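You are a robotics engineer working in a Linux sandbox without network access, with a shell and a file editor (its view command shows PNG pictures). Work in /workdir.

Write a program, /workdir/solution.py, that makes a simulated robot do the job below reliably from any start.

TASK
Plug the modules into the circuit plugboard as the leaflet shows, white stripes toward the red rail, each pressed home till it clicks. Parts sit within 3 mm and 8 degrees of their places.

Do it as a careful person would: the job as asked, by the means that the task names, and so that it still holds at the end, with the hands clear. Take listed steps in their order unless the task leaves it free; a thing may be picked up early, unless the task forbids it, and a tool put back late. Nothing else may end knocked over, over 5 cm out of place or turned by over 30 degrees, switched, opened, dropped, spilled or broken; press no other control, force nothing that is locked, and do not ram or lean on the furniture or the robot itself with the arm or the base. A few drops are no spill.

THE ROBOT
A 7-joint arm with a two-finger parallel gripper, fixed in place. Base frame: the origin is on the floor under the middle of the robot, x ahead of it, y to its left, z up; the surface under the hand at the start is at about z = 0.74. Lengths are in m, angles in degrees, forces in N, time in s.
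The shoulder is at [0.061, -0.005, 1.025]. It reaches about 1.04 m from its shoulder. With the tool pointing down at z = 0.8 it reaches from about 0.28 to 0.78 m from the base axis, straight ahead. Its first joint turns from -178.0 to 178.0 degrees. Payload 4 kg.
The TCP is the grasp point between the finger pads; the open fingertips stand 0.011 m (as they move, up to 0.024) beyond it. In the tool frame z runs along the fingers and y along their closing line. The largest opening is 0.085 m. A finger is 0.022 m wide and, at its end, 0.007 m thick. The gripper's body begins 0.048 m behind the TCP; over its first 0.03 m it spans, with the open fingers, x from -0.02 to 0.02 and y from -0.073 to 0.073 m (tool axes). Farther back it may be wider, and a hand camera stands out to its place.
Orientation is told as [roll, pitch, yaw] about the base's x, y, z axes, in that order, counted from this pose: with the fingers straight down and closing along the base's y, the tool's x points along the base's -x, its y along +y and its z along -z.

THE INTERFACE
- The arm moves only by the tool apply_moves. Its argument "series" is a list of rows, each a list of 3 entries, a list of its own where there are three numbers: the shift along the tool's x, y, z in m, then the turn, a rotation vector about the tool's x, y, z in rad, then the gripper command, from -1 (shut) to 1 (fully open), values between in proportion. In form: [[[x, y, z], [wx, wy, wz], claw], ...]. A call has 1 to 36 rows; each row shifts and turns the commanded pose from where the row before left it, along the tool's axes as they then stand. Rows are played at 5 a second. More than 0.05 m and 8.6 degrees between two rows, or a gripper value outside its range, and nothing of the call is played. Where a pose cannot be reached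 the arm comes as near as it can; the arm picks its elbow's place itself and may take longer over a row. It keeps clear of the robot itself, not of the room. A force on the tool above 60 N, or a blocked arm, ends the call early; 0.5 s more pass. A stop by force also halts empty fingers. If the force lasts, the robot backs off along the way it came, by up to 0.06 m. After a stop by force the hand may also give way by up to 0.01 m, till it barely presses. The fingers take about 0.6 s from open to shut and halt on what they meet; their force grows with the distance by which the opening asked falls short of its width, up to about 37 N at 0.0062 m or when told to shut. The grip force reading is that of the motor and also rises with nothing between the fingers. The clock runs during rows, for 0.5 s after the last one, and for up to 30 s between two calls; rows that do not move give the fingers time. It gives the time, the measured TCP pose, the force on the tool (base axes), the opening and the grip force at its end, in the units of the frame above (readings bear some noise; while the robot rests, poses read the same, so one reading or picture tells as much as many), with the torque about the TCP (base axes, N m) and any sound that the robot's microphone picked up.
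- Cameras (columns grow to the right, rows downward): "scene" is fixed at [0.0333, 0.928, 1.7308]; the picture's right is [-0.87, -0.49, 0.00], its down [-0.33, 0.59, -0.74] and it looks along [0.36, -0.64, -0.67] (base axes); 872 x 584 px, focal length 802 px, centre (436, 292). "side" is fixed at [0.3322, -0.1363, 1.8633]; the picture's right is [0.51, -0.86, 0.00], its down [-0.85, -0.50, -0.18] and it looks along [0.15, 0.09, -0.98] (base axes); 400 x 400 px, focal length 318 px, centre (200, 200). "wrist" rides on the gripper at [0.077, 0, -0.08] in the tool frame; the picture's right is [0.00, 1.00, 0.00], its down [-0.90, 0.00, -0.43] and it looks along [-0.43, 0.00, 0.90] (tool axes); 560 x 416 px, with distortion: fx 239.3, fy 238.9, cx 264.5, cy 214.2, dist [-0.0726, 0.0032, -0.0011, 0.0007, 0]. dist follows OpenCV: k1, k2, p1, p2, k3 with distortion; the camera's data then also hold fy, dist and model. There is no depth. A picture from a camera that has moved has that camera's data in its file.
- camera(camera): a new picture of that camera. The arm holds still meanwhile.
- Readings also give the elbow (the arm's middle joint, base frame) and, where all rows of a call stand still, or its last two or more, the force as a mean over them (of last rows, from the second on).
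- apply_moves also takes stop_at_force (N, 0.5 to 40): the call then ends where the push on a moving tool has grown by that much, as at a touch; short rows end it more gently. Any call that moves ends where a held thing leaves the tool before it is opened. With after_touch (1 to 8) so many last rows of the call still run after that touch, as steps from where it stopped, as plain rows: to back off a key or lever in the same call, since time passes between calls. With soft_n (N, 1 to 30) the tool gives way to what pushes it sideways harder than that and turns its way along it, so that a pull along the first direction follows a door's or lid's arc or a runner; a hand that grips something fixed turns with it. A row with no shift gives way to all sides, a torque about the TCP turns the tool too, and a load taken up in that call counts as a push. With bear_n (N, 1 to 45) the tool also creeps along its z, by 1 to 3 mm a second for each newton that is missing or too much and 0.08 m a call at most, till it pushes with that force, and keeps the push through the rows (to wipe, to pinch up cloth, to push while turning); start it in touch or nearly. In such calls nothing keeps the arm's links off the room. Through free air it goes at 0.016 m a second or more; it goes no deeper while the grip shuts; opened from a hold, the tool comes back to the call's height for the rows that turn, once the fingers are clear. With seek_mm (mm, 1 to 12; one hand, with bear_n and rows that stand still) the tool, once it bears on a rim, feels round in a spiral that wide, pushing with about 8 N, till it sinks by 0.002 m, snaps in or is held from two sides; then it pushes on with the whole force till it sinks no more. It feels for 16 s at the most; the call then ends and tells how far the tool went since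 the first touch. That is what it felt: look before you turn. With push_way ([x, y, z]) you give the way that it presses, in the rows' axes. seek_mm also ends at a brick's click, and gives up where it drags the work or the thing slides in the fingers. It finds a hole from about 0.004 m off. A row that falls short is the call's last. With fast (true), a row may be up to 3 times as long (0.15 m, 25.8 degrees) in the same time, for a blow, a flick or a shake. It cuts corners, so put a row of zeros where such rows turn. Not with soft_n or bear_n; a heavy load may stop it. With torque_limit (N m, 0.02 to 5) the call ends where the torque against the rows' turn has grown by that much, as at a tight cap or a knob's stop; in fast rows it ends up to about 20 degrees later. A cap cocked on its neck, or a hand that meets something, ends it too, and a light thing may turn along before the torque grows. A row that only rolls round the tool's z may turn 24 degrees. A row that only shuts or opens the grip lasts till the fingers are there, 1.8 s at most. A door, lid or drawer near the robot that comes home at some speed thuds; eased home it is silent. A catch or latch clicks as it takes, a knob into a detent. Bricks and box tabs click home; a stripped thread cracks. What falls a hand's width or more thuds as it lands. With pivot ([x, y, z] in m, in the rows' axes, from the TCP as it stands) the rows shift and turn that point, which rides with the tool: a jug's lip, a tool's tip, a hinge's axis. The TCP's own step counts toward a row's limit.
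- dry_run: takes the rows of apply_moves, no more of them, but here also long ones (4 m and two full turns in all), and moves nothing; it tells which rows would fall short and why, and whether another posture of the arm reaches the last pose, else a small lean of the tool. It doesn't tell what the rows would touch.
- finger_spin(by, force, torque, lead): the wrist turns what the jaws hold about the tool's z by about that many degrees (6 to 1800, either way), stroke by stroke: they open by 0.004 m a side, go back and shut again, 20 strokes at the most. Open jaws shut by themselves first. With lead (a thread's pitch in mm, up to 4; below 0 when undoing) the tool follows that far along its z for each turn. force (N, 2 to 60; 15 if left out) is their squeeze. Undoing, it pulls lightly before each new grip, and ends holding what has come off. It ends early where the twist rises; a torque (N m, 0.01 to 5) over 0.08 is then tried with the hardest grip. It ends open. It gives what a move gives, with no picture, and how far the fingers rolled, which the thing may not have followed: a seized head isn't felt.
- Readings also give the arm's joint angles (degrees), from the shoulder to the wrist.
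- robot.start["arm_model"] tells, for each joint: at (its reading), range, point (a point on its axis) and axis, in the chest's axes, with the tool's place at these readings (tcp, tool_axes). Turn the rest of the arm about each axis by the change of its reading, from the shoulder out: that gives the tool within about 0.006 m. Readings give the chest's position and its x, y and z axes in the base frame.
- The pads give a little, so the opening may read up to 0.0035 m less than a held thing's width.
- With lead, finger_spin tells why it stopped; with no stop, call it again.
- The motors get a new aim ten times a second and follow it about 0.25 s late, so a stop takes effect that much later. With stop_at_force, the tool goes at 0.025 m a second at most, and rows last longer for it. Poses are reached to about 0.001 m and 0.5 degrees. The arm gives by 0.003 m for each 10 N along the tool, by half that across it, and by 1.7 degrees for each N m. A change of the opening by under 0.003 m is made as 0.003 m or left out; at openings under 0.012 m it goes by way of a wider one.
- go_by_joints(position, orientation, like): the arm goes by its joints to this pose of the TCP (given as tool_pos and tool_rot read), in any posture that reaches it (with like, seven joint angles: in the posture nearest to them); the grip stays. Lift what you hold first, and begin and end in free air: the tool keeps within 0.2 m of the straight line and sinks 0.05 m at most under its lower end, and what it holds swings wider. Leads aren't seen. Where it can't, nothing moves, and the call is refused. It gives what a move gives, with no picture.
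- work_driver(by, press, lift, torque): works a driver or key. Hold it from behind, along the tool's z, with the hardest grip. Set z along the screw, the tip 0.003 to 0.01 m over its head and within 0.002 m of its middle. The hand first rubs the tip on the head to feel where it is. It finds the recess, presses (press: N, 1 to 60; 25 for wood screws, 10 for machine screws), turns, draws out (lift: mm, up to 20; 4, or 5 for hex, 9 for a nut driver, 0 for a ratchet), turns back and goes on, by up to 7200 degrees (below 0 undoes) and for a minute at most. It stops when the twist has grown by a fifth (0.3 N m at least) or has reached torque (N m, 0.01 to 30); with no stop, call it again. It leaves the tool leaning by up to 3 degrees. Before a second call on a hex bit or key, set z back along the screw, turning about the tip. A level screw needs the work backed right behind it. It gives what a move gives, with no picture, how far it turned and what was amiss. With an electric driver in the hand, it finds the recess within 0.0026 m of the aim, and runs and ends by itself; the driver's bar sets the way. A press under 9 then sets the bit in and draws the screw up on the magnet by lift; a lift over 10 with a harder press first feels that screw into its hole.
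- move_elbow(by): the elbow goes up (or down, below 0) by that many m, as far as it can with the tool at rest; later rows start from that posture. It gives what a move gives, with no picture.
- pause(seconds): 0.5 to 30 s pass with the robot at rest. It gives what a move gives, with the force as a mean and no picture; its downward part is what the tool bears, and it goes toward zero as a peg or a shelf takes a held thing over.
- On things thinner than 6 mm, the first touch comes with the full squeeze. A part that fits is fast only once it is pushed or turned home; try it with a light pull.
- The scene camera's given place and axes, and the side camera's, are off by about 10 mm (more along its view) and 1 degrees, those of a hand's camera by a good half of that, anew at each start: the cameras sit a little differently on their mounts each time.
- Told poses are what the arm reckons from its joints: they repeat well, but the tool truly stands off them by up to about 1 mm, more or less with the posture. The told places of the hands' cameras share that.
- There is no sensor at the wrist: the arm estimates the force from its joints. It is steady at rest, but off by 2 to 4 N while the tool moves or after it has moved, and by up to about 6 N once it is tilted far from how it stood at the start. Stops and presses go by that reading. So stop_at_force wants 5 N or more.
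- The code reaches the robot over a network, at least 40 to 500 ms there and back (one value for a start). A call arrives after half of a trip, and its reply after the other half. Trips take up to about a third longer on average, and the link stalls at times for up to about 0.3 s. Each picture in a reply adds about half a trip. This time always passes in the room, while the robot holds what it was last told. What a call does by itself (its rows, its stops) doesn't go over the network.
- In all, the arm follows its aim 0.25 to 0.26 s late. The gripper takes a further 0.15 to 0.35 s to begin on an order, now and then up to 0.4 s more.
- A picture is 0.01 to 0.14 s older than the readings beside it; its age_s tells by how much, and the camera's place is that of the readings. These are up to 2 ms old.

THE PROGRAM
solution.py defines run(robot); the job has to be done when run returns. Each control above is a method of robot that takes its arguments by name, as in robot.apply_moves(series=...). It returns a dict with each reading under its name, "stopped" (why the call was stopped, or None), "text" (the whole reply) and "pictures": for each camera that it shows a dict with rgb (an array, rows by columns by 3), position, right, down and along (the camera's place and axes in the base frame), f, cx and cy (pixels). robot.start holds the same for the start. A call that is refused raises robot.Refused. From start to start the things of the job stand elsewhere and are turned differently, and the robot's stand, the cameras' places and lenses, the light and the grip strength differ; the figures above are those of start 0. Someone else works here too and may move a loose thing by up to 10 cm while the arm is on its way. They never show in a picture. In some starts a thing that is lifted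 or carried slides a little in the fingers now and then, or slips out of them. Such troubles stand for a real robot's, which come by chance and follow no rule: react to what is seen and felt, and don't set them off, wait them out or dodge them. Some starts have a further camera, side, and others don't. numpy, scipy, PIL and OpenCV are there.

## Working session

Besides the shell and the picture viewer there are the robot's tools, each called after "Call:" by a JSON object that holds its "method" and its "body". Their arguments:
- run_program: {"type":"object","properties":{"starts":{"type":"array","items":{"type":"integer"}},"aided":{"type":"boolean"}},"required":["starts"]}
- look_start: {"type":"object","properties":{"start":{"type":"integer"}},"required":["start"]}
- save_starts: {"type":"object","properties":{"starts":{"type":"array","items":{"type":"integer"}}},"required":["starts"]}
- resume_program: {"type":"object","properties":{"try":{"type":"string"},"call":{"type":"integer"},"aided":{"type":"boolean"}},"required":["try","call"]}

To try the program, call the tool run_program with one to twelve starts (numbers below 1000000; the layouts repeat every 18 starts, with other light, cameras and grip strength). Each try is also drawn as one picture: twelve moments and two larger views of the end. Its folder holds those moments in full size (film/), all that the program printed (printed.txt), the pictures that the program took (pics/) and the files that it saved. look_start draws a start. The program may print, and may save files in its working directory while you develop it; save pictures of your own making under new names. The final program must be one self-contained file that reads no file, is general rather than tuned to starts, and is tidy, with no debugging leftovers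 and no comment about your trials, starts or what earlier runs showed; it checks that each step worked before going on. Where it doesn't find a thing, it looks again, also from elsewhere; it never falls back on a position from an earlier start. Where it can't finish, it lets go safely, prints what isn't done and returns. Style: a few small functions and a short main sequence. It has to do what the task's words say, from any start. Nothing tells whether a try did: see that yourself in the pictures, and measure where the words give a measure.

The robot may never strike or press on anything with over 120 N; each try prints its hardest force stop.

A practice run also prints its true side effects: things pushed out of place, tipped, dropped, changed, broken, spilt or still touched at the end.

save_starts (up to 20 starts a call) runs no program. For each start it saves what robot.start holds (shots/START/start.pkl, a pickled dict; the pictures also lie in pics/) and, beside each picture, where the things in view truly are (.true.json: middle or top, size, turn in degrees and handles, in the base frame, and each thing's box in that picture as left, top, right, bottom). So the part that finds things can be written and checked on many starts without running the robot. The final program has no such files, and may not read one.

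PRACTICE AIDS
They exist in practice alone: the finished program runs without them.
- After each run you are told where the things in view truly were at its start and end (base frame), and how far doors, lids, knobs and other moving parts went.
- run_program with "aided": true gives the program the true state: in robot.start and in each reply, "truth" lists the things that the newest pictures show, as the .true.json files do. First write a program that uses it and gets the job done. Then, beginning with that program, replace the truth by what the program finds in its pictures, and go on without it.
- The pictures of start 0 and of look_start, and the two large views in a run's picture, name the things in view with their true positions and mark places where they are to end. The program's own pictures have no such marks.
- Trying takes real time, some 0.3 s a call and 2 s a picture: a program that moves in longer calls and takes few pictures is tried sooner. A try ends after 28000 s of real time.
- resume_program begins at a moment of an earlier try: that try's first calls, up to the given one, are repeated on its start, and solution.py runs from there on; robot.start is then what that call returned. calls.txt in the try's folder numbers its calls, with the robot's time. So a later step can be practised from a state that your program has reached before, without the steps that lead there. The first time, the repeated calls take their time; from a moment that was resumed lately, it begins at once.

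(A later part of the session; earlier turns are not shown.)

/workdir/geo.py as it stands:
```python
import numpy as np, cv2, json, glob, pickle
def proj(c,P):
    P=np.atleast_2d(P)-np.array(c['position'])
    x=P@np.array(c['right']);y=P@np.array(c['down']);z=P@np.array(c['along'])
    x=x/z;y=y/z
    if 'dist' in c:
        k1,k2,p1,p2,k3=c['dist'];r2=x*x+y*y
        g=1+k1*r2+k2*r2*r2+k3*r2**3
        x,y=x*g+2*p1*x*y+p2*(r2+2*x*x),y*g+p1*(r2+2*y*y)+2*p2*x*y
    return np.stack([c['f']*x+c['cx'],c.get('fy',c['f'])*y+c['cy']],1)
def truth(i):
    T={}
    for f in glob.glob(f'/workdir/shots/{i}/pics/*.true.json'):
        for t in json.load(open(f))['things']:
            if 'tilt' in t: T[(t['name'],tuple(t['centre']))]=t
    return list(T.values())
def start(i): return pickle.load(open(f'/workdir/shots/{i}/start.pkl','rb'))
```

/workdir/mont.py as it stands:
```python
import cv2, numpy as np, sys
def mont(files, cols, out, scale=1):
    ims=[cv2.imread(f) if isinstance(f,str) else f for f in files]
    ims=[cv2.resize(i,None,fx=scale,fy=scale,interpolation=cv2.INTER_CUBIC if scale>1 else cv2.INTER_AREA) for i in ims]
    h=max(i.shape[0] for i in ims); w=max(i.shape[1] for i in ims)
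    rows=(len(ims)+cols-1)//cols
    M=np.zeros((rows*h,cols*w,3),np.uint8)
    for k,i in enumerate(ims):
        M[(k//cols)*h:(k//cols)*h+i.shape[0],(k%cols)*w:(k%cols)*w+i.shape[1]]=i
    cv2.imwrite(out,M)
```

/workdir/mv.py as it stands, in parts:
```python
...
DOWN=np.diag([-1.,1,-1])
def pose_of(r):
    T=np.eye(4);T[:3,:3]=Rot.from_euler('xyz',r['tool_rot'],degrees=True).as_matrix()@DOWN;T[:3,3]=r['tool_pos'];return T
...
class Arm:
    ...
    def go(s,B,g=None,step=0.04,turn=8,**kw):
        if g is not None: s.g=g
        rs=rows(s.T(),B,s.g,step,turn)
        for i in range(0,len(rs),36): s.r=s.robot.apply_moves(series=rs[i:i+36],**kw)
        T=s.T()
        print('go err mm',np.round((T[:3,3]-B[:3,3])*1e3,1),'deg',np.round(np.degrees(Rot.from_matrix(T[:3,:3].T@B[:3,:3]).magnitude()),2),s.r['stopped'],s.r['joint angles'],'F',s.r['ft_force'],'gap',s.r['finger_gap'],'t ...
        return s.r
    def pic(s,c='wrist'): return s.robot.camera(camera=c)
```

View /workdir/v/a.png

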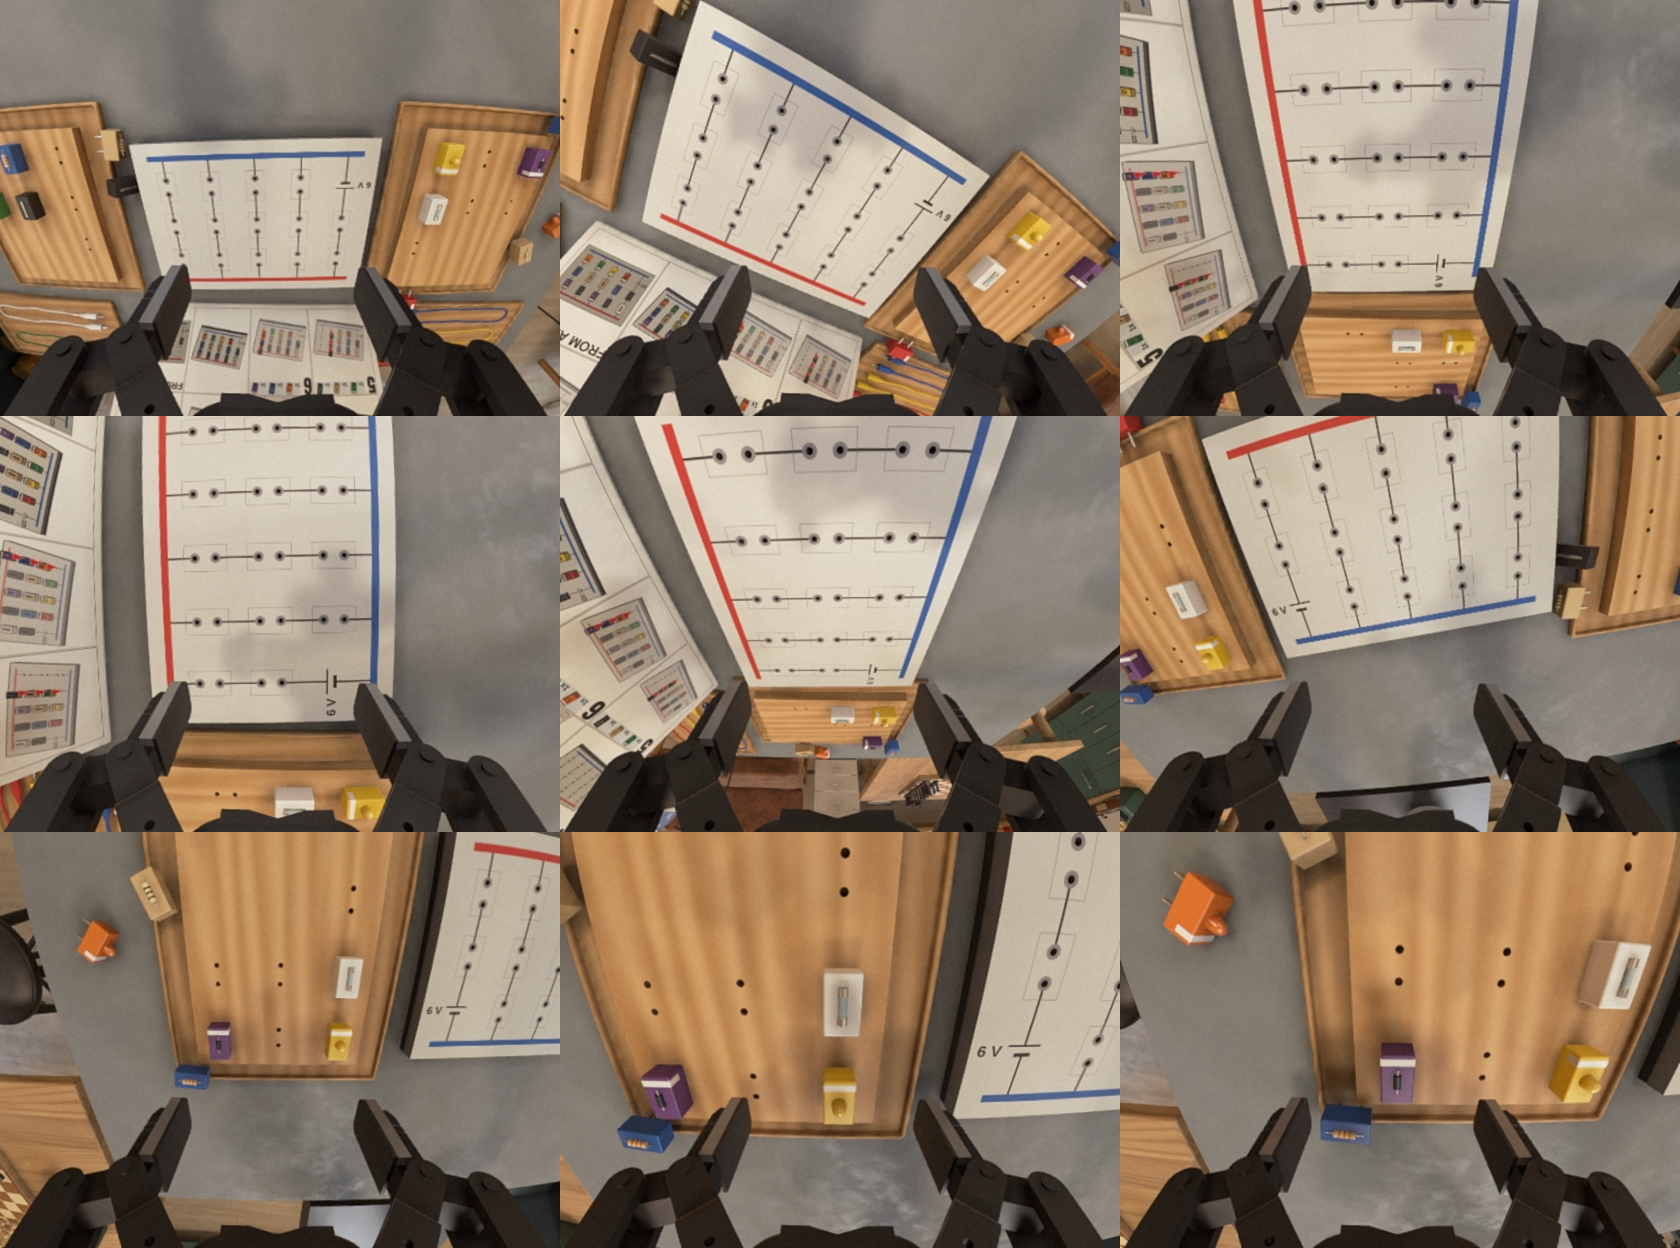

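```bash
cd /workdir; cat runs/003_start0/calls.txt | head -8 | cut -c1-200; python3 - <<'E'
from geo import *
from mont import mont
import glob
def load(f):
    c=json.load(open(f[:-4]+'.json'));c['bgr']=cv2.imread(f);return c
fs=sorted(glob.glob('runs/003_start0/pics/*wrist.png'))
cs=[load(f) for f in fs]
ims=[]
for t in truth(0):
    if not t['name'].endswith('module'): continue
    best=[]
    for c in cs:
        p=proj(c,t['centre'])[0];d=np.dot(np.array(t['centre'])-c['position'],c['along'])
        if d>0 and 25<p[0]<535 and 25<p[1]<290: best.append((d,p,c))
    best.sort(key=lambda b:b[0])
    for d,p,c in best[:2]:
        s=int(0.034*239/d)
        ims.append(cv2.resize(cv2.getRectSubPix(c['bgr'],(2*s,2*s),tuple(p)),(230,230),interpolation=cv2.INTER_CUBIC))
mont(ims,7,'v/a.png')
ims=[]
for n in ['008','011','016','024','030','033','036']:
    c=load(f'runs/003_start0/pics/{n}_scene.png');w=load(f'runs/003_start0/pics/{int(n)-1:03d}_wrist.png')
    p=proj(c,np.array(w['position'])+0.08*np.array(w['along'])*0+0.06*np.array(w['down']))[0]
    ims.append(cv2.resize(cv2.getRectSubPix(c['bgr'],(220,260),tuple(p)),(440,520),interpolation=cv2.INTER_CUBIC))
mont(ims,4,'v/b.png')
E
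```

```text
1 2.3 s apply_moves
2 2.4 s camera
3 3.8 s apply_moves
4 3.9 s camera
5 6.8 s apply_moves
6 6.9 s camera
7 7.0 s camera
8 8.2 s apply_moves
```

View /workdir/v/a.png

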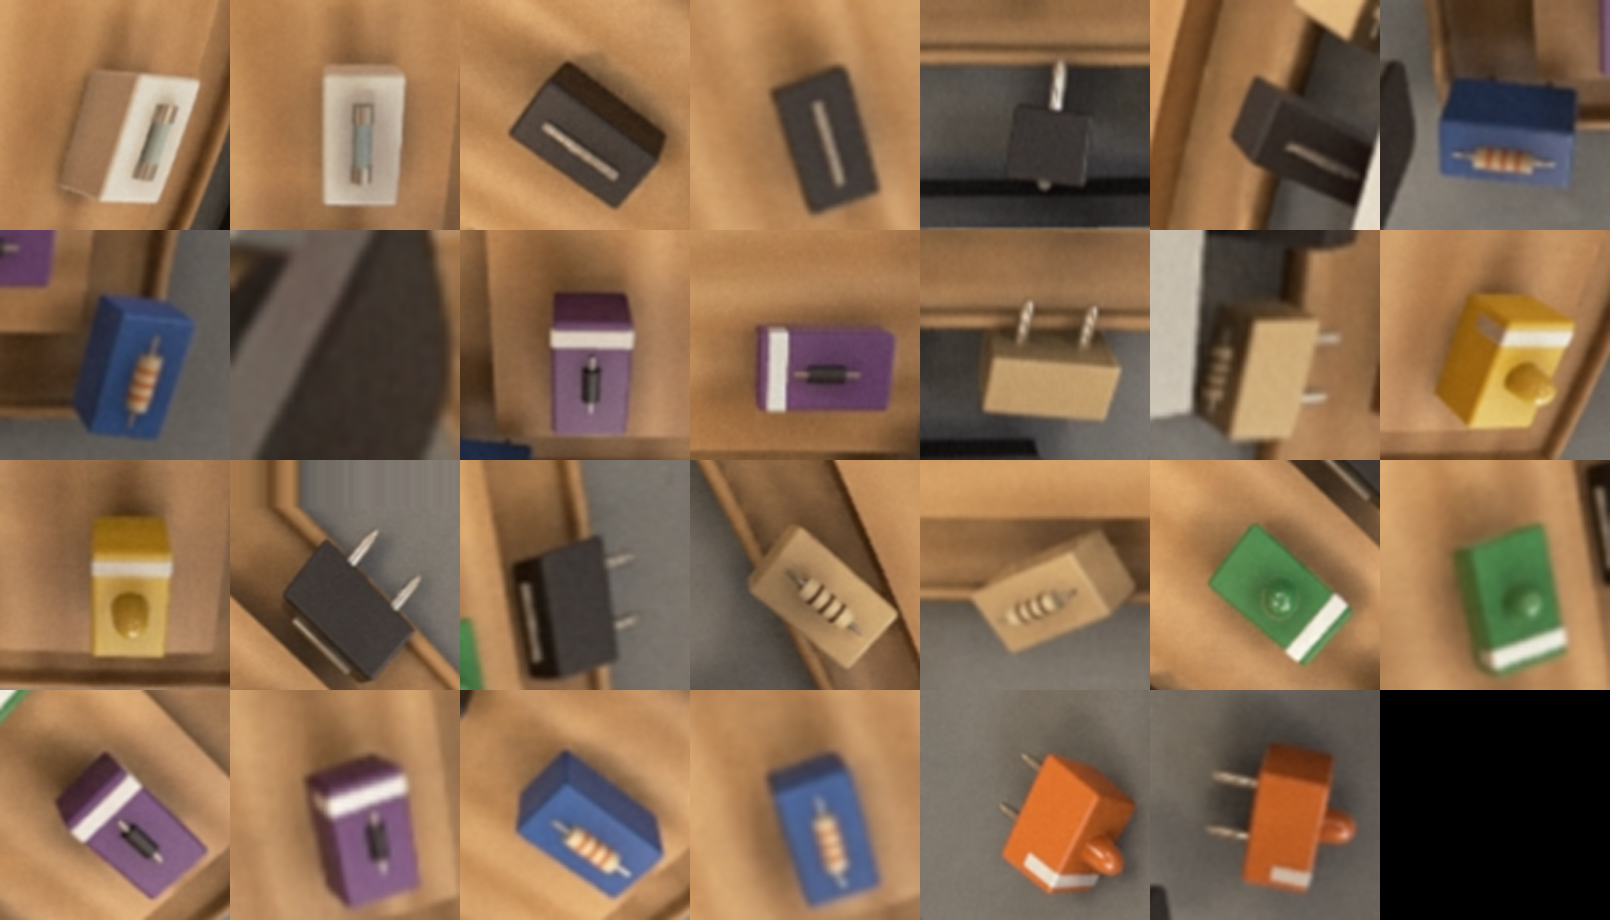

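View /workdir/v/b.png

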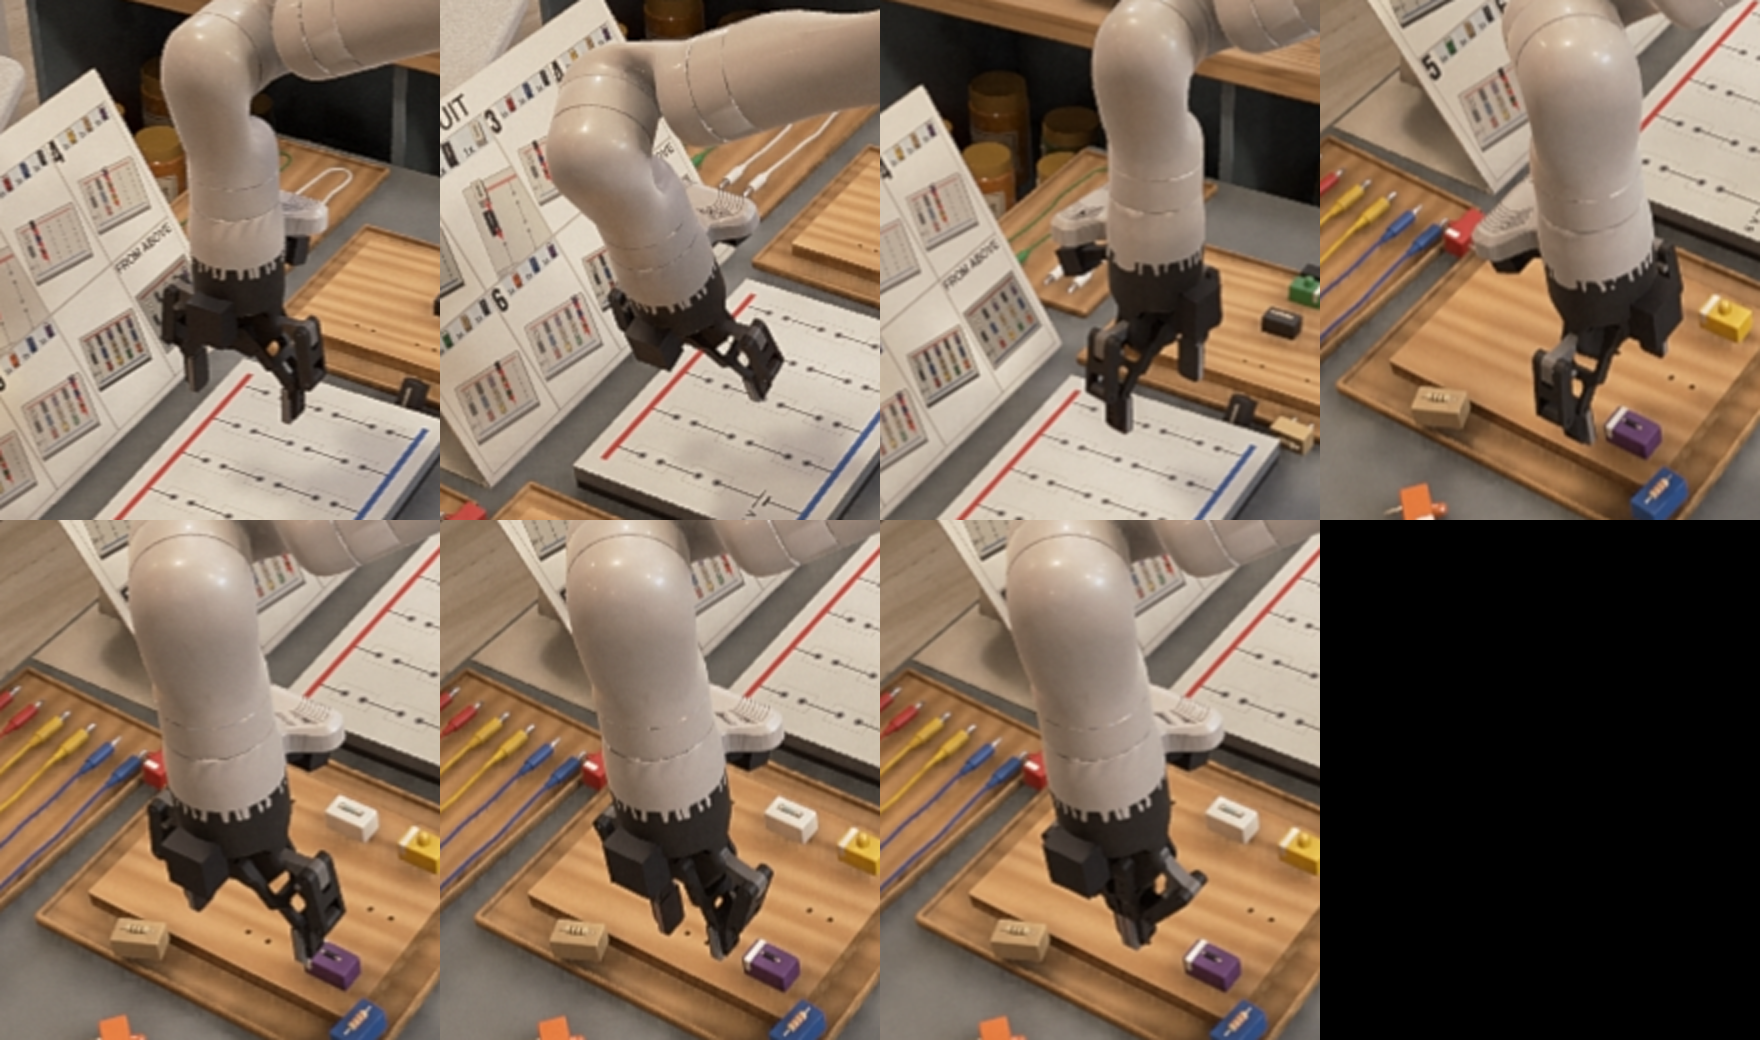

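```bash
cd /workdir; cat mv.py > solution.py; cat >> solution.py <<'E'
def run(robot):
    a=Arm(robot)
    c=robot.start['pictures']['scene']
    C=np.array(c['position'])
    p=C+0.62*np.array(c['along'])
    print(p)
    def frame(y,z):
        y=y/np.linalg.norm(y);z=z-y*(z@y);z/=np.linalg.norm(z)
        T=np.eye(4);T[:3,:3]=np.stack([np.cross(y,z),y,z],1);T[:3,3]=p+0.08*z;return T
    d=np.array(c['along'])
    def goj(T,g):
        e=Rot.from_matrix(T[:3,:3]@DOWN).as_euler('xyz',degrees=True)
        try: a.r=robot.go_by_joints(position=T[:3,3].tolist(),orientation=e.tolist())
        except robot.Refused as x: print('refused',x);return
        print(a.r['text'][:200])
        a.go(T,g=g);a.pic('scene');a.pic()
    T=frame(d,np.array([0,0,-1.]))
    goj(T,1)
    a.go(T,g=-0.1);a.pic('scene')
    T2=T.copy();T2[:3,:3]=T[:3,:3]@Rot.from_euler('z',-90,degrees=True).as_matrix()
    goj(T2,1)
    for g in (0.2,-0.1,-0.48,-1):
        a.go(T2,g=g);a.go(T2,g=g);a.pic('scene');a.pic()
E
```

```text
(no output)
```

Call:
{"method": "run_program", "body": {"starts": [4]}}

```text
start 4: the program ran to its end; ended at 35 s after 26 calls; force stops 0; side effects: none; picture: runs/004_start4/film.png
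truly, at the start (base frame, m): circuit plugboard middle [0.684, 0.025, 0.755], turned -88.0 degrees; fuse module middle [0.645, 0.275, 0.766], turned -90.0 degrees; link module middle [0.645, -0.3, 0.765], turned -90.0 degrees; link module middle [0.641, -0.158, 0.758], turned -90.0 degrees; blue resistor module middle [0.575, 0.34, 0.766], turned -90.0 degrees; red lamp module middle [0.715, 0.275, 0.769], turned -90.0 degrees; diode module middle [0.597, 0.457, 0.756], turned 100.0 degrees; beige resistor module middle [0.504, -0.164, 0.752], turned 97.0 degrees; yellow lamp module middle [0.575, 0.275, 0.769], turned -90.0 degrees; link module middle [0.645, -0.235, 0.765], turned -90.0 degrees; beige resistor module middle [0.681, 0.456, 0.764], turned -79.0 degrees; green lamp module middle [0.689, -0.416, 0.76], turned -90.0 degrees; diode module middle [0.575, -0.365, 0.766], turned -90.0 degrees; blue resistor module middle [0.575, -0.3, 0.766], turned -90.0 degrees; orange lamp module middle [0.804, 0.301, 0.768], turned 114.0 degrees; left module tray middle [0.665, 0.34, 0.75], turned -90.0 degrees
truly, at the end (base frame, m): circuit plugboard middle [0.684, 0.025, 0.755], turned -88.0 degrees; fuse module middle [0.645, 0.275, 0.766], turned -90.0 degrees; link module middle [0.645, -0.3, 0.765], turned -90.0 degrees; link module middle [0.641, -0.158, 0.758], turned -90.0 degrees; blue resistor module middle [0.575, 0.34, 0.766], turned -90.0 degrees; red lamp module middle [0.715, 0.275, 0.769], turned -90.0 degrees; diode module middle [0.597, 0.457, 0.756], turned 100.0 degrees; beige resistor module middle [0.504, -0.164, 0.752], turned 97.0 degrees; yellow lamp module middle [0.575, 0.275, 0.769], turned -90.0 degrees; link module middle [0.645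, -0.235, 0.765], turned -90.0 degrees; beige resistor module middle [0.681, 0.456, 0.764], turned -79.0 degrees; green lamp module middle [0.689, -0.416, 0.76], turned -90.0 degrees; diode module middle [0.575, -0.365, 0.766], turned -90.0 degrees; blue resistor module middle [0.575, -0.3, 0.766], turned -90.0 degrees; orange lamp module middle [0.804, 0.301, 0.768], turned 114.0 degrees; right module tray middle [0.665, -0.3, 0.75], turned -90.0 degrees
[ 0.397796 -0.2137    1.05271 ]
time_s: 2.9
tool_pos: [0.3653, -0.2486, 0.989]
tool_rot: [-36.6, 0.2, -42.4]
ft_force: [0.3, 0.1, -2.5]
ft_torque: [-0.01, 0.18, 0.2]
finger_gap: 0.0853
grip_force: 0.0
joint angles: [-13.4, 25.2, 2.0
go err mm [ 0.  -0.8  0.2] deg 0.41 None [-13.2, 25.2, 2.1, 97.4, 32.4, 78.2, 140.0] F [0.6, 1.6, -2.2] gap 0.0853 t 4.7 []
go err mm [ 0.3  0.2 -0.4] deg 0.43 None [-13.4, 25.5, 2.1, 96.9, 31.8, 78.6, 140.3] F [1.0, -0.7, -1.3] gap 0.0385 t 7.0 []
time_s: 20.2
tool_pos: [0.3652, -0.249, 0.9888]
tool_rot: [0.2, 36.7, 47.7]
ft_force: [0.6, 0.0, -1.9]
ft_torque: [-0.08, 0.19, 0.16]
finger_gap: 0.0385
grip_force: 0.0
joint angles: [27.0, 38.9, 68.6
go err mm [ 0.2 -0.3  0.4] deg 0.36 None [27.4, 39.0, 68.9, 98.8, 1.0, 68.4, -95.7] F [1.3, -0.2, -2.6] gap 0.0853 t 21.7 []
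go err mm [ 0.2 -0.4 -0.5] deg 0.23 None [27.0, 39.2, 68.6, 98.5, 0.8, 68.8, -95.3] F [1.1, -1.2, -0.7] gap 0.0511 t 23.9 []
go err mm [-0.2  0.5  0.1] deg 0.46 None [27.1, 38.7, 68.6, 98.7, 0.7, 68.8, -95.2] F [1.4, 0.3, -0.5] gap 0.0511 t 24.9 []
go err mm [-0.1  0.1  0.2] deg 0.36 None [27.6, 38.9, 68.9, 99.0, 1.0, 68.4, -95.8] F [0.4, -0.6, -2.9] gap 0.0385 t 27.2 []
go err mm [-0.2  0.2  0.2] deg 0.23 None [27.1, 39.0, 68.7, 98.6, 0.9, 68.9, -95.4] F [0.7, -1.0, -2.2] gap 0.0385 t 28.2 []
go err mm [-0.2  0.3 -0.7] deg 0.23 None [27.1, 39.1, 68.6, 98.7, 0.9, 68.8, -95.4] F [2.3, -0.5, -1.4] gap 0.0223 t 30.4 []
go err mm [ 0.4 -0.4  0.5] deg 0.46 None [26.8, 38.7, 68.5, 98.5, 0.7, 68.9, -95.1] F [0.5, -0.7, 0.1] gap 0.0223 t 31.4 []
go err mm [-0.3  0.4  0.3] deg 0.36 None [27.6, 38.9, 68.9, 99.0, 1.0, 68.4, -95.8] F [0.9, 0.2, -0.1] gap 0.0 t 33.5 []
go err mm [ 0.4 -0.3 -0.8] deg 0.25 None [27.0, 39.2, 68.5, 98.5, 0.8, 68.8, -95.3] F [0.7, -1.4, -1.4] gap 0.0 t 34.5 []
```

```bash
cd /workdir; cat >> geo.py <<'E'
def load(f):
    c=json.load(open(f[:-4]+'.json'));c['bgr']=cv2.imread(f);return c
E
ls runs/004_start4/pics/*.png | xargs -n1 basename | tr '\n' ' '; python3 - <<'E'
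from geo import *
from mont import mont
from mv import *
fs=sorted(glob.glob('runs/004_start4/pics/*scene.png'))[1:]
def T(p,e): return pose_of({'tool_pos':p,'tool_rot':e})
ims=[]
for f,Tt,ax in [(fs[1],T([0.3653,-0.2486,0.989],[-36.6,0.2,-42.4]),0),(fs[2],T([0.3652,-0.249,0.9888],[0.2,36.7,47.7]),1),(fs[4],T([0.3652,-0.249,0.9888],[0.2,36.7,47.7]),1)]:
    c=load(f);S=3000
    u=(np.arange(720 if ax==0 else 500)-(360 if ax==0 else 250))/S;v=np.arange(900)/S-0.26
    U,V=np.meshgrid(u,v);P=np.zeros(U.shape+(3,));P[...,ax]=U;P[...,2]=V
    p=proj(c,P.reshape(-1,3)@Tt[:3,:3].T+Tt[:3,3]).reshape(U.shape+(2,)).astype(np.float32)
    im=cv2.remap(c['bgr'],p[...,0],p[...,1],cv2.INTER_CUBIC)
    im=(255*(im/255.)**0.6).astype(np.uint8)
    o=im.copy()
    for k in range(-12,13,2):
        x=int(len(u)/2+k*30);cv2.line(o,(x,0),(x,900),(0,255,255) if k else (0,0,255),1);cv2.putText(im,str(k),(x,12),0,.45,(0,0,255),1)
    for k in range(-26,5,2):
        y=int((k+26)*30);cv2.line(o,(0,y),(900,y),(0,255,255) if k else (0,0,255),1);cv2.putText(im,str(k),(0,y),0,.45,(0,0,255),1)
    ims.append(cv2.addWeighted(im,.7,o,.3,0))
cv2.imwrite('v/a.png',np.hstack(ims))
E
```

```text
000_scene.png 000_side.png 000_wrist.png 003_scene.png 004_wrist.png 006_scene.png 010_scene.png 011_wrist.png 014_scene.png 015_wrist.png 018_scene.png 019_wrist.png 022_scene.png 023_wrist.png 026_scene.png 027_wrist.png 
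```

View /workdir/v/a.png

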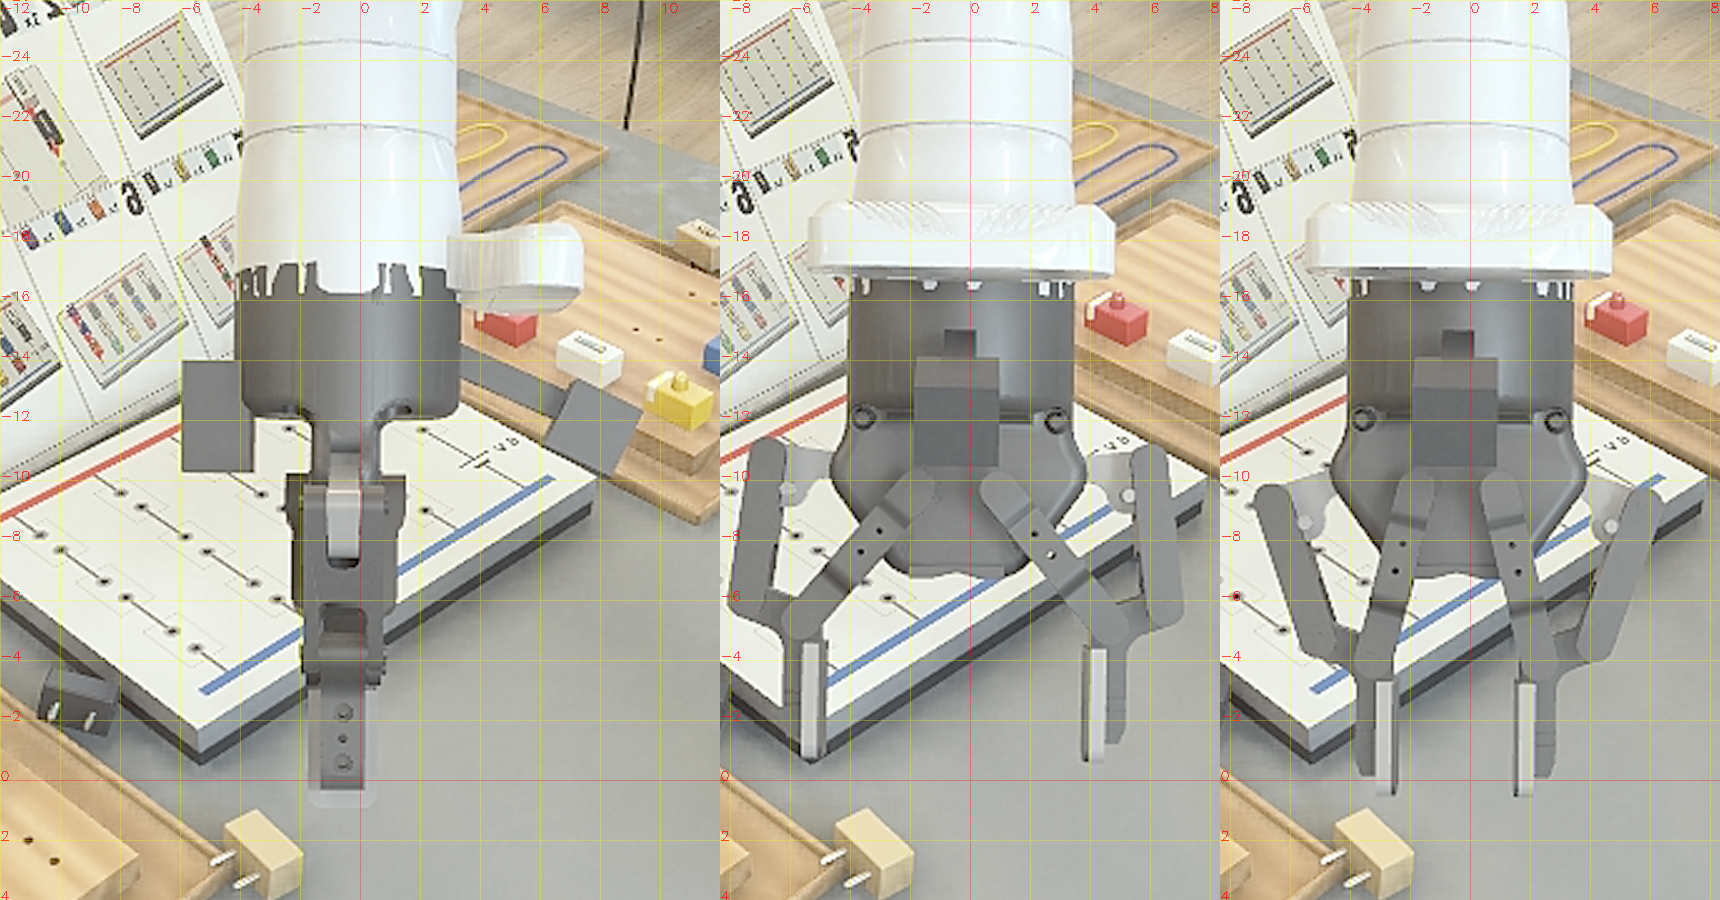

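```bash
cd /workdir; cat > cal0.py <<'E'
from geo import *
from scipy.optimize import least_squares
from scipy.spatial.transform import Rotation as Rot
from scipy import ndimage as ndi
fs=sorted(glob.glob('runs/003_start0/pics/*wrist.png'))
cs=[load(f) for f in fs]
def back(c,p,z):
    K=np.array([[c['f'],0,c['cx']],[0,c['fy'],c['cy']],[0,0,1]])
    n=cv2.undistortPoints(np.float64(p).reshape(-1,1,2),K,np.array(c['dist'])).reshape(-1,2)
    d=n[:,:1]*c['right']+n[:,1:]*c['down']+np.array(c['along'])
    return c['position']+d*((z-c['position'][2])/d[:,2])[:,None]
def dots(c):
    g=np.log(c['bgr'].astype(np.float32).mean(2)+5)
    r=cv2.GaussianBlur(g,(0,0),3.5)-cv2.GaussianBlur(g,(0,0),1.4)
    m=(r==ndi.maximum_filter(r,7))&(r>0.15);m[:3]=m[-3:]=0;m[:,:3]=m[:,-3:]=0
    y,x=np.nonzero(m)
    dx=0.5*(r[y,x-1]-r[y,x+1])/(r[y,x-1]-2*r[y,x]+r[y,x+1]);dy=0.5*(r[y-1,x]-r[y+1,x])/(r[y-1,x]-2*r[y,x]+r[y+1,x])
    return np.stack([x+dx,y+dy],1)
def pat(a,b,d,o):
    return np.array([[ (i-2)*a,(1-j)*b+s*d/2+o,0] for i in range(5) for j in range(3) if (i,j)!=(0,2) for s in(1,-1)])
def cam(c,m):
    R=np.stack([c['right'],c['down'],c['along']],1);c2=dict(c);c2['position']=c['position']+R@m[:3];R=R@Rot.from_rotvec(m[3:6]).as_matrix()
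    c2['right'],c2['down'],c2['along']=R.T;return c2
def W(x): return Rot.from_euler('z',x[9]).apply(pat(*x[10:13],0))+x[6:9]
x=np.r_[np.zeros(6),0.622,-0.017,0.77,np.radians(-88),0.057,0.057,0.019,0,0,0]
D=[dots(c) for c in cs]
from scipy.spatial import cKDTree
for tol in(0.009,0.005,0.003,0.002):
    obs=[]
    for c,d in zip(cs,D):
        P=back(cam(c,x),d,x[8]);dd,k=cKDTree(P).query(W(x));ok=(dd<tol)&(np.linalg.norm(W(x)-c['position'],axis=1)<0.36)
        if ok.sum()>=6: obs.append((c,np.nonzero(ok)[0],d[k[ok]]))
    def res(x):
        return np.concatenate([(proj(cam(c,x),W(x)[i])+x[13:15]-p).ravel() for c,i,p in obs])
    s=least_squares(res,x,loss='soft_l1',f_scale=0.5,x_scale='jac');x=s.x
    print(len(obs),len(s.fun)//2,np.sqrt(np.mean(s.fun**2)),np.round(x[:3]*1e3,2),np.round(np.degrees(x[3:6]),2),np.round(x[6:9]*1e3,2),np.degrees(x[9]),np.round(x[10:13]*1e3,2),x[13:15])
for c,i,p in obs:
    e=proj(cam(c,x),W(x)[i])+x[13:15]-p;print(len(i),e.mean(0).round(2),e.std(0).round(2))
E
python3 cal0.py
```

```text
9 155 3.431301222770243 [-3.54 -1.88 -5.61] [ 0.39 -0.54 -0.51] [622.54 -16.34 769.52] -88.10513288958359 [57.88 57.98 19.66] [-0.79954715  0.50012055]
10 190 0.16422490722814737 [-3.47 -2.2  -5.9 ] [ 0.67 -0.59 -0.5 ] [622.33 -16.77 769.45] -88.2375443685108 [58.01 57.97 18.97] [-0.78014649 -0.69480263]
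10 189 0.1646357811806849 [-3.47 -2.19 -5.9 ] [ 0.67 -0.59 -0.5 ] [622.33 -16.77 769.45] -88.2373097498594 [58.01 57.97 18.97] [-0.77823735 -0.68672046]
10 189 0.16463581939207397 [-3.47 -2.19 -5.9 ] [ 0.67 -0.59 -0.5 ] [622.33 -16.77 769.45] -88.23731014513632 [58.01 57.97 18.97] [-0.77823736 -0.68675899]
20 [-0.04 -0.03] [0.03 0.05]
28 [-0.01  0.1 ] [0.08 0.09]
24 [ 0.05 -0.14] [0.07 0.09]
28 [0.14 0.02] [0.07 0.09]
28 [-0.08 -0.01] [0.13 0.2 ]
28 [0.01 0.05] [0.08 0.09]
9 [-0.09  0.02] [0.07 0.07]
6 [-0.04 -0.27] [0.14 0.39]
12 [-0.15 -0.01] [0.45 0.31]
6 [-0.06  0.01] [0.05 0.06]
```

```bash
cd /workdir; cat > mv2.py <<'E'
import numpy as np
from scipy.spatial.transform import Rotation as Rot
DOWN=np.diag([-1.,1,-1])
np.set_printoptions(suppress=True,precision=4)
def pose_of(r):
    T=np.eye(4);T[:3,:3]=Rot.from_euler('xyz',r['tool_rot'],degrees=True).as_matrix()@DOWN;T[:3,3]=r['tool_pos'];return T
def mk(p,yaw=0,tilt=0,roll=0):
    T=np.eye(4);T[:3,:3]=Rot.from_euler('z',yaw,degrees=True).as_matrix()@DOWN@Rot.from_euler('yx',[tilt,roll],degrees=True).as_matrix();T[:3,3]=p;return T
def rows(A,B,g,step=0.04,turn=8):
    w=Rot.from_matrix(A[:3,:3].T@B[:3,:3]).as_rotvec();d=B[:3,3]-A[:3,3]
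    n=int(max(1,np.ceil(np.linalg.norm(d)/step),np.ceil(np.degrees(np.linalg.norm(w))/turn)))
    out=[]
    for k in range(n):
        R=A[:3,:3]@Rot.from_rotvec(w*k/n).as_matrix()
        out.append([(R.T@d/n).tolist(),(w/n).tolist(),g])
    return out
KNOWN={'stopped','text','time_s','tool_pos','tool_rot','ft_force','ft_torque','finger_gap','grip_force','joint angles','elbow',"joints allow a turn about the tool's z of",'chest position','chest axes','pictures','truth'}
class Arm:
    def __init__(s,robot): s.robot=robot;s.r=robot.start;s.g=1.0;s.cmd=pose_of(s.r)
    def T(s): return pose_of(s.r)
    def go(s,B,g=None,step=0.04,turn=8,still=0,tag='',**kw):
        if g is not None: s.g=g
        rs=rows(s.cmd,B,s.g,step,turn)+[[[0,0,0],[0,0,0],s.g]]*still
        for i in range(0,len(rs),36): s.r=s.robot.apply_moves(series=rs[i:i+36],**kw)
        T=s.T();s.cmd=T if (s.r['stopped'] or 'bear_n' in kw) else B
        print(tag,'err',np.round((T[:3,3]-B[:3,3])*1e3,1),np.round(np.degrees(Rot.from_matrix(T[:3,:3].T@B[:3,:3]).magnitude()),2),'z',T[2,3],s.r['stopped'],'F',s.r['ft_force'],'gap',s.r['finger_gap'],s.r['grip_force'],'t',s.r['time_s'],{k:v for k,v in s.r.items() if k not in KNOWN})
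        return s.r
    def pic(s,c='wrist'): return s.robot.camera(camera=c)
def G(w): return w/0.085*2-1
E
cat mv2.py > solution.py; cat >> solution.py <<'E'
def run(robot):
    a=Arm(robot)
    B=np.array([0.6223,-0.0168,0.77]);by=-88.24
    def slot(i,j): return B+Rot.from_euler('z',by,degrees=True).apply([(i-2)*.058,(1-j)*.058,0])
    def near(n,p):
        r=a.pic()
        print([(t['name'],t['centre'],t['yaw'],t['tilt']) for t in r['truth'] if n in t['name'] and np.linalg.norm(np.array(t['centre'])-p)<0.05])
    a.go(mk([0.55,0.1,0.95],90));a.go(mk([0.55,0.1,0.9],180))
    jobs=[('fuse',[0.595,0.225],0,0,[0,0]),('yellow',[0.525,0.225],2,2,[0,0.0015]),('diode',[0.525,0.355],2,0,[0,0.003]),('link',[0.595,-0.35],0,1,[0.002,0])]
    for n,p,i,j,o in jobs:
        print('==',n)
        a.go(mk(p+[0.85],180),g=G(.04))
        a.go(mk(p+[0.789],180),stop_at_force=10)
        a.go(mk(p+[0.789],180),g=-1,still=4,tag='close');a.pic()
        a.go(mk(p+[0.83],180),step=0.01,tag='lift')
        s=slot(i,j)+np.r_[o,0]
        a.go(mk(s+[0,0,0.06],181.76));a.go(mk(s+[0,0,0.046],181.76),still=3);near(n,s)
        a.go(mk(s+[0,0,0.024],181.76),step=0.002,stop_at_force=6,tag='touch');near(n,s)
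        for f in (12,20,30,40):
            r=a.go(mk(s+[0,0,0.012],181.76),step=0.002,stop_at_force=f,tag='push%d'%f)
            if 'click' in r['text']: print(r['text']);break
        near(n,s)
        T=a.cmd.copy();a.go(T,g=G(.04),still=3)
        a.go(mk(s+[0,0,0.08],181.76));near(n,s)
E
```

```text
(no output)
```

Call:
{"method": "run_program", "body": {"starts": [0], "aided": true}}

```text
start 0: the program ran to its end; ended at 116 s after 74 calls; force stops 0; side effects: none; picture: runs/005_start0/film.png
truly, at the start (base frame, m): circuit plugboard middle [0.622, -0.017, 0.755], turned -88.0 degrees; fuse module middle [0.595, 0.225, 0.766], turned -90.0 degrees; link module middle [0.595, -0.35, 0.765], turned -90.0 degrees; link module middle [0.568, -0.205, 0.759], turned 172.0 degrees; blue resistor module middle [0.476, 0.393, 0.764], turned 174.0 degrees; red lamp module middle [0.778, 0.239, 0.755], turned 0.0 degrees; diode module middle [0.525, 0.355, 0.766], turned -90.0 degrees; beige resistor module middle [0.514, -0.212, 0.752], turned 85.0 degrees; yellow lamp module middle [0.525, 0.225, 0.769], turned -90.0 degrees; link module middle [0.605, -0.471, 0.756], turned -96.0 degrees; beige resistor module middle [0.668, 0.406, 0.764], turned 112.0 degrees; green lamp module middle [0.595, -0.415, 0.769], turned 90.0 degrees; diode module middle [0.525, -0.415, 0.766], turned -90.0 degrees; blue resistor module middle [0.525, -0.35, 0.766], turned -90.0 degrees; orange lamp module middle [0.631, 0.483, 0.751], turned 48.0 degrees; right module tray middle [0.615, -0.35, 0.75], turned -90.0 degrees
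truly, at the end (base frame, m): circuit plugboard middle [0.622, -0.017, 0.755], turned -88.0 degrees; fuse module middle [0.677, 0.101, 0.775], turned -88.0 degrees; link module middle [0.622, 0.099, 0.788], turned -88.0 degrees; link module middle [0.568, -0.205, 0.759], turned 172.0 degrees; blue resistor module middle [0.476, 0.393, 0.764], turned 174.0 degrees; red lamp module middle [0.778, 0.239, 0.755], turned 0.0 degrees; diode module middle [0.685, -0.047, 0.781], turned -121.0 degrees; beige resistor module middle [0.514, -0.212, 0.752], turned 85.0 degrees; yellow lamp module middle [0.566, -0.017, 0.792], turned -88.0 degrees; link module middle [0.605, -0.471, 0.756], turned -95.0 degrees; beige resistor module middle [0.668, 0.406, 0.764], turned 112.0 degrees; green lamp module middle [0.595, -0.415, 0.769], turned 90.0 degrees; diode module middle [0.525, -0.415, 0.766], turned -90.0 degrees; blue resistor module middle [0.525, -0.35, 0.766], turned -90.0 degrees; orange lamp module middle [0.631, 0.483, 0.751], turned 48.0 degrees; left module tray middle [0.615, 0.29, 0.75], turned -90.0 degrees
-1.1] gap 0.022 36.6 t 100.0 {}
 err [-1.2 -0.   0.3] 0.48 z 0.8163 None F [3.1, 0.6, -0.3] gap 0.022 36.6 t 101.4 {'mean force': [2.92, 0.49, -0.35]}
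[('link module', [0.622, 0.099, 0.793], -88.0, 0)]
touch err [-1.3  0.1 17.4] 0.48 z 0.8114 stopped in row 5: the force on the tool changed by as much as was asked; the commanded pose now lies on the row's line, as far along as the tool got F [0.6, -0.8, 2.0] gap 0.022 36.9 t 103.4 {'stopped in row 5': "the force on the tool changed by as much as was asked; the commanded pose now lies on the row's line, as far along as the tool got"}
[('link module', [0.622, 0.099, 0.788], -88.0, 0)]
push12 err [-1.2  0.1 29.4] 0.48 z 0.8114 stopped in row 5: the force on the tool changed by as much as was asked; the commanded pose now lies on the row's line, as far along as the tool got F [0.5, 0.0, 1.5] gap 0.022 36.6 t 105.1 {'stopped in row 5': "the force on the tool changed by as much as was asked; the commanded pose now lies on the row's line, as far along as the tool got"}
push20 err [-0.4  0.2 29.4] 0.48 z 0.8114 stopped in row 7: the force on the tool changed by as much as was asked; the commanded pose now lies on the row's line, as far along as the tool got F [1.8, -0.3, 0.7] gap 0.022 36.8 t 107.1 {'stopped in row 7': "the force on the tool changed by as much as was asked; the commanded pose now lies on the row's line, as far along as the tool got"}
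push30 err [-0.6  0.4 29.3] 0.39 z 0.8113 stopped in row 11: the force on the tool changed by as much as was asked; the commanded pose now lies on the row's line, as far along as the tool got F [0.5, 0.2, -0.3] gap 0.022 36.8 t 109.9 {'stopped in row 11': "the force on the tool changed by as much as was asked; the commanded pose now lies on the row's line, as far along as the tool got"}
push40 err [-0.8  0.2 29.2] 0.23 z 0.8112 stopped in row 13: the force on the tool changed by as much as was asked; the commanded pose now lies on the row's line, as far along as the tool got F [-0.8, -0.1, 2.0] gap 0.022 36.7 t 113.1 {'stopped in row 13': "the force on the tool changed by as much as was asked; the commanded pose now lies on the row's line, as far along as the tool got"}
[('link module', [0.622, 0.099, 0.788], -88.0, 0)]
 err [-0.8 -0.6 -0.6] 0.0 z 0.8106 None F [0.8, -0.2, -1.2] gap 0.0395 0.1 t 115.0 {'mean force': [0.51, -0.1, 0.0]}
 err [-1.2 -0.7 -0.1] 0.3 z 0.8499 None F [1.0, 1.7, -2.4] gap 0.0395 0.0 t 115.7 {}
[('link module', [0.622, 0.099, 0.788], -88.0, 1)]
```

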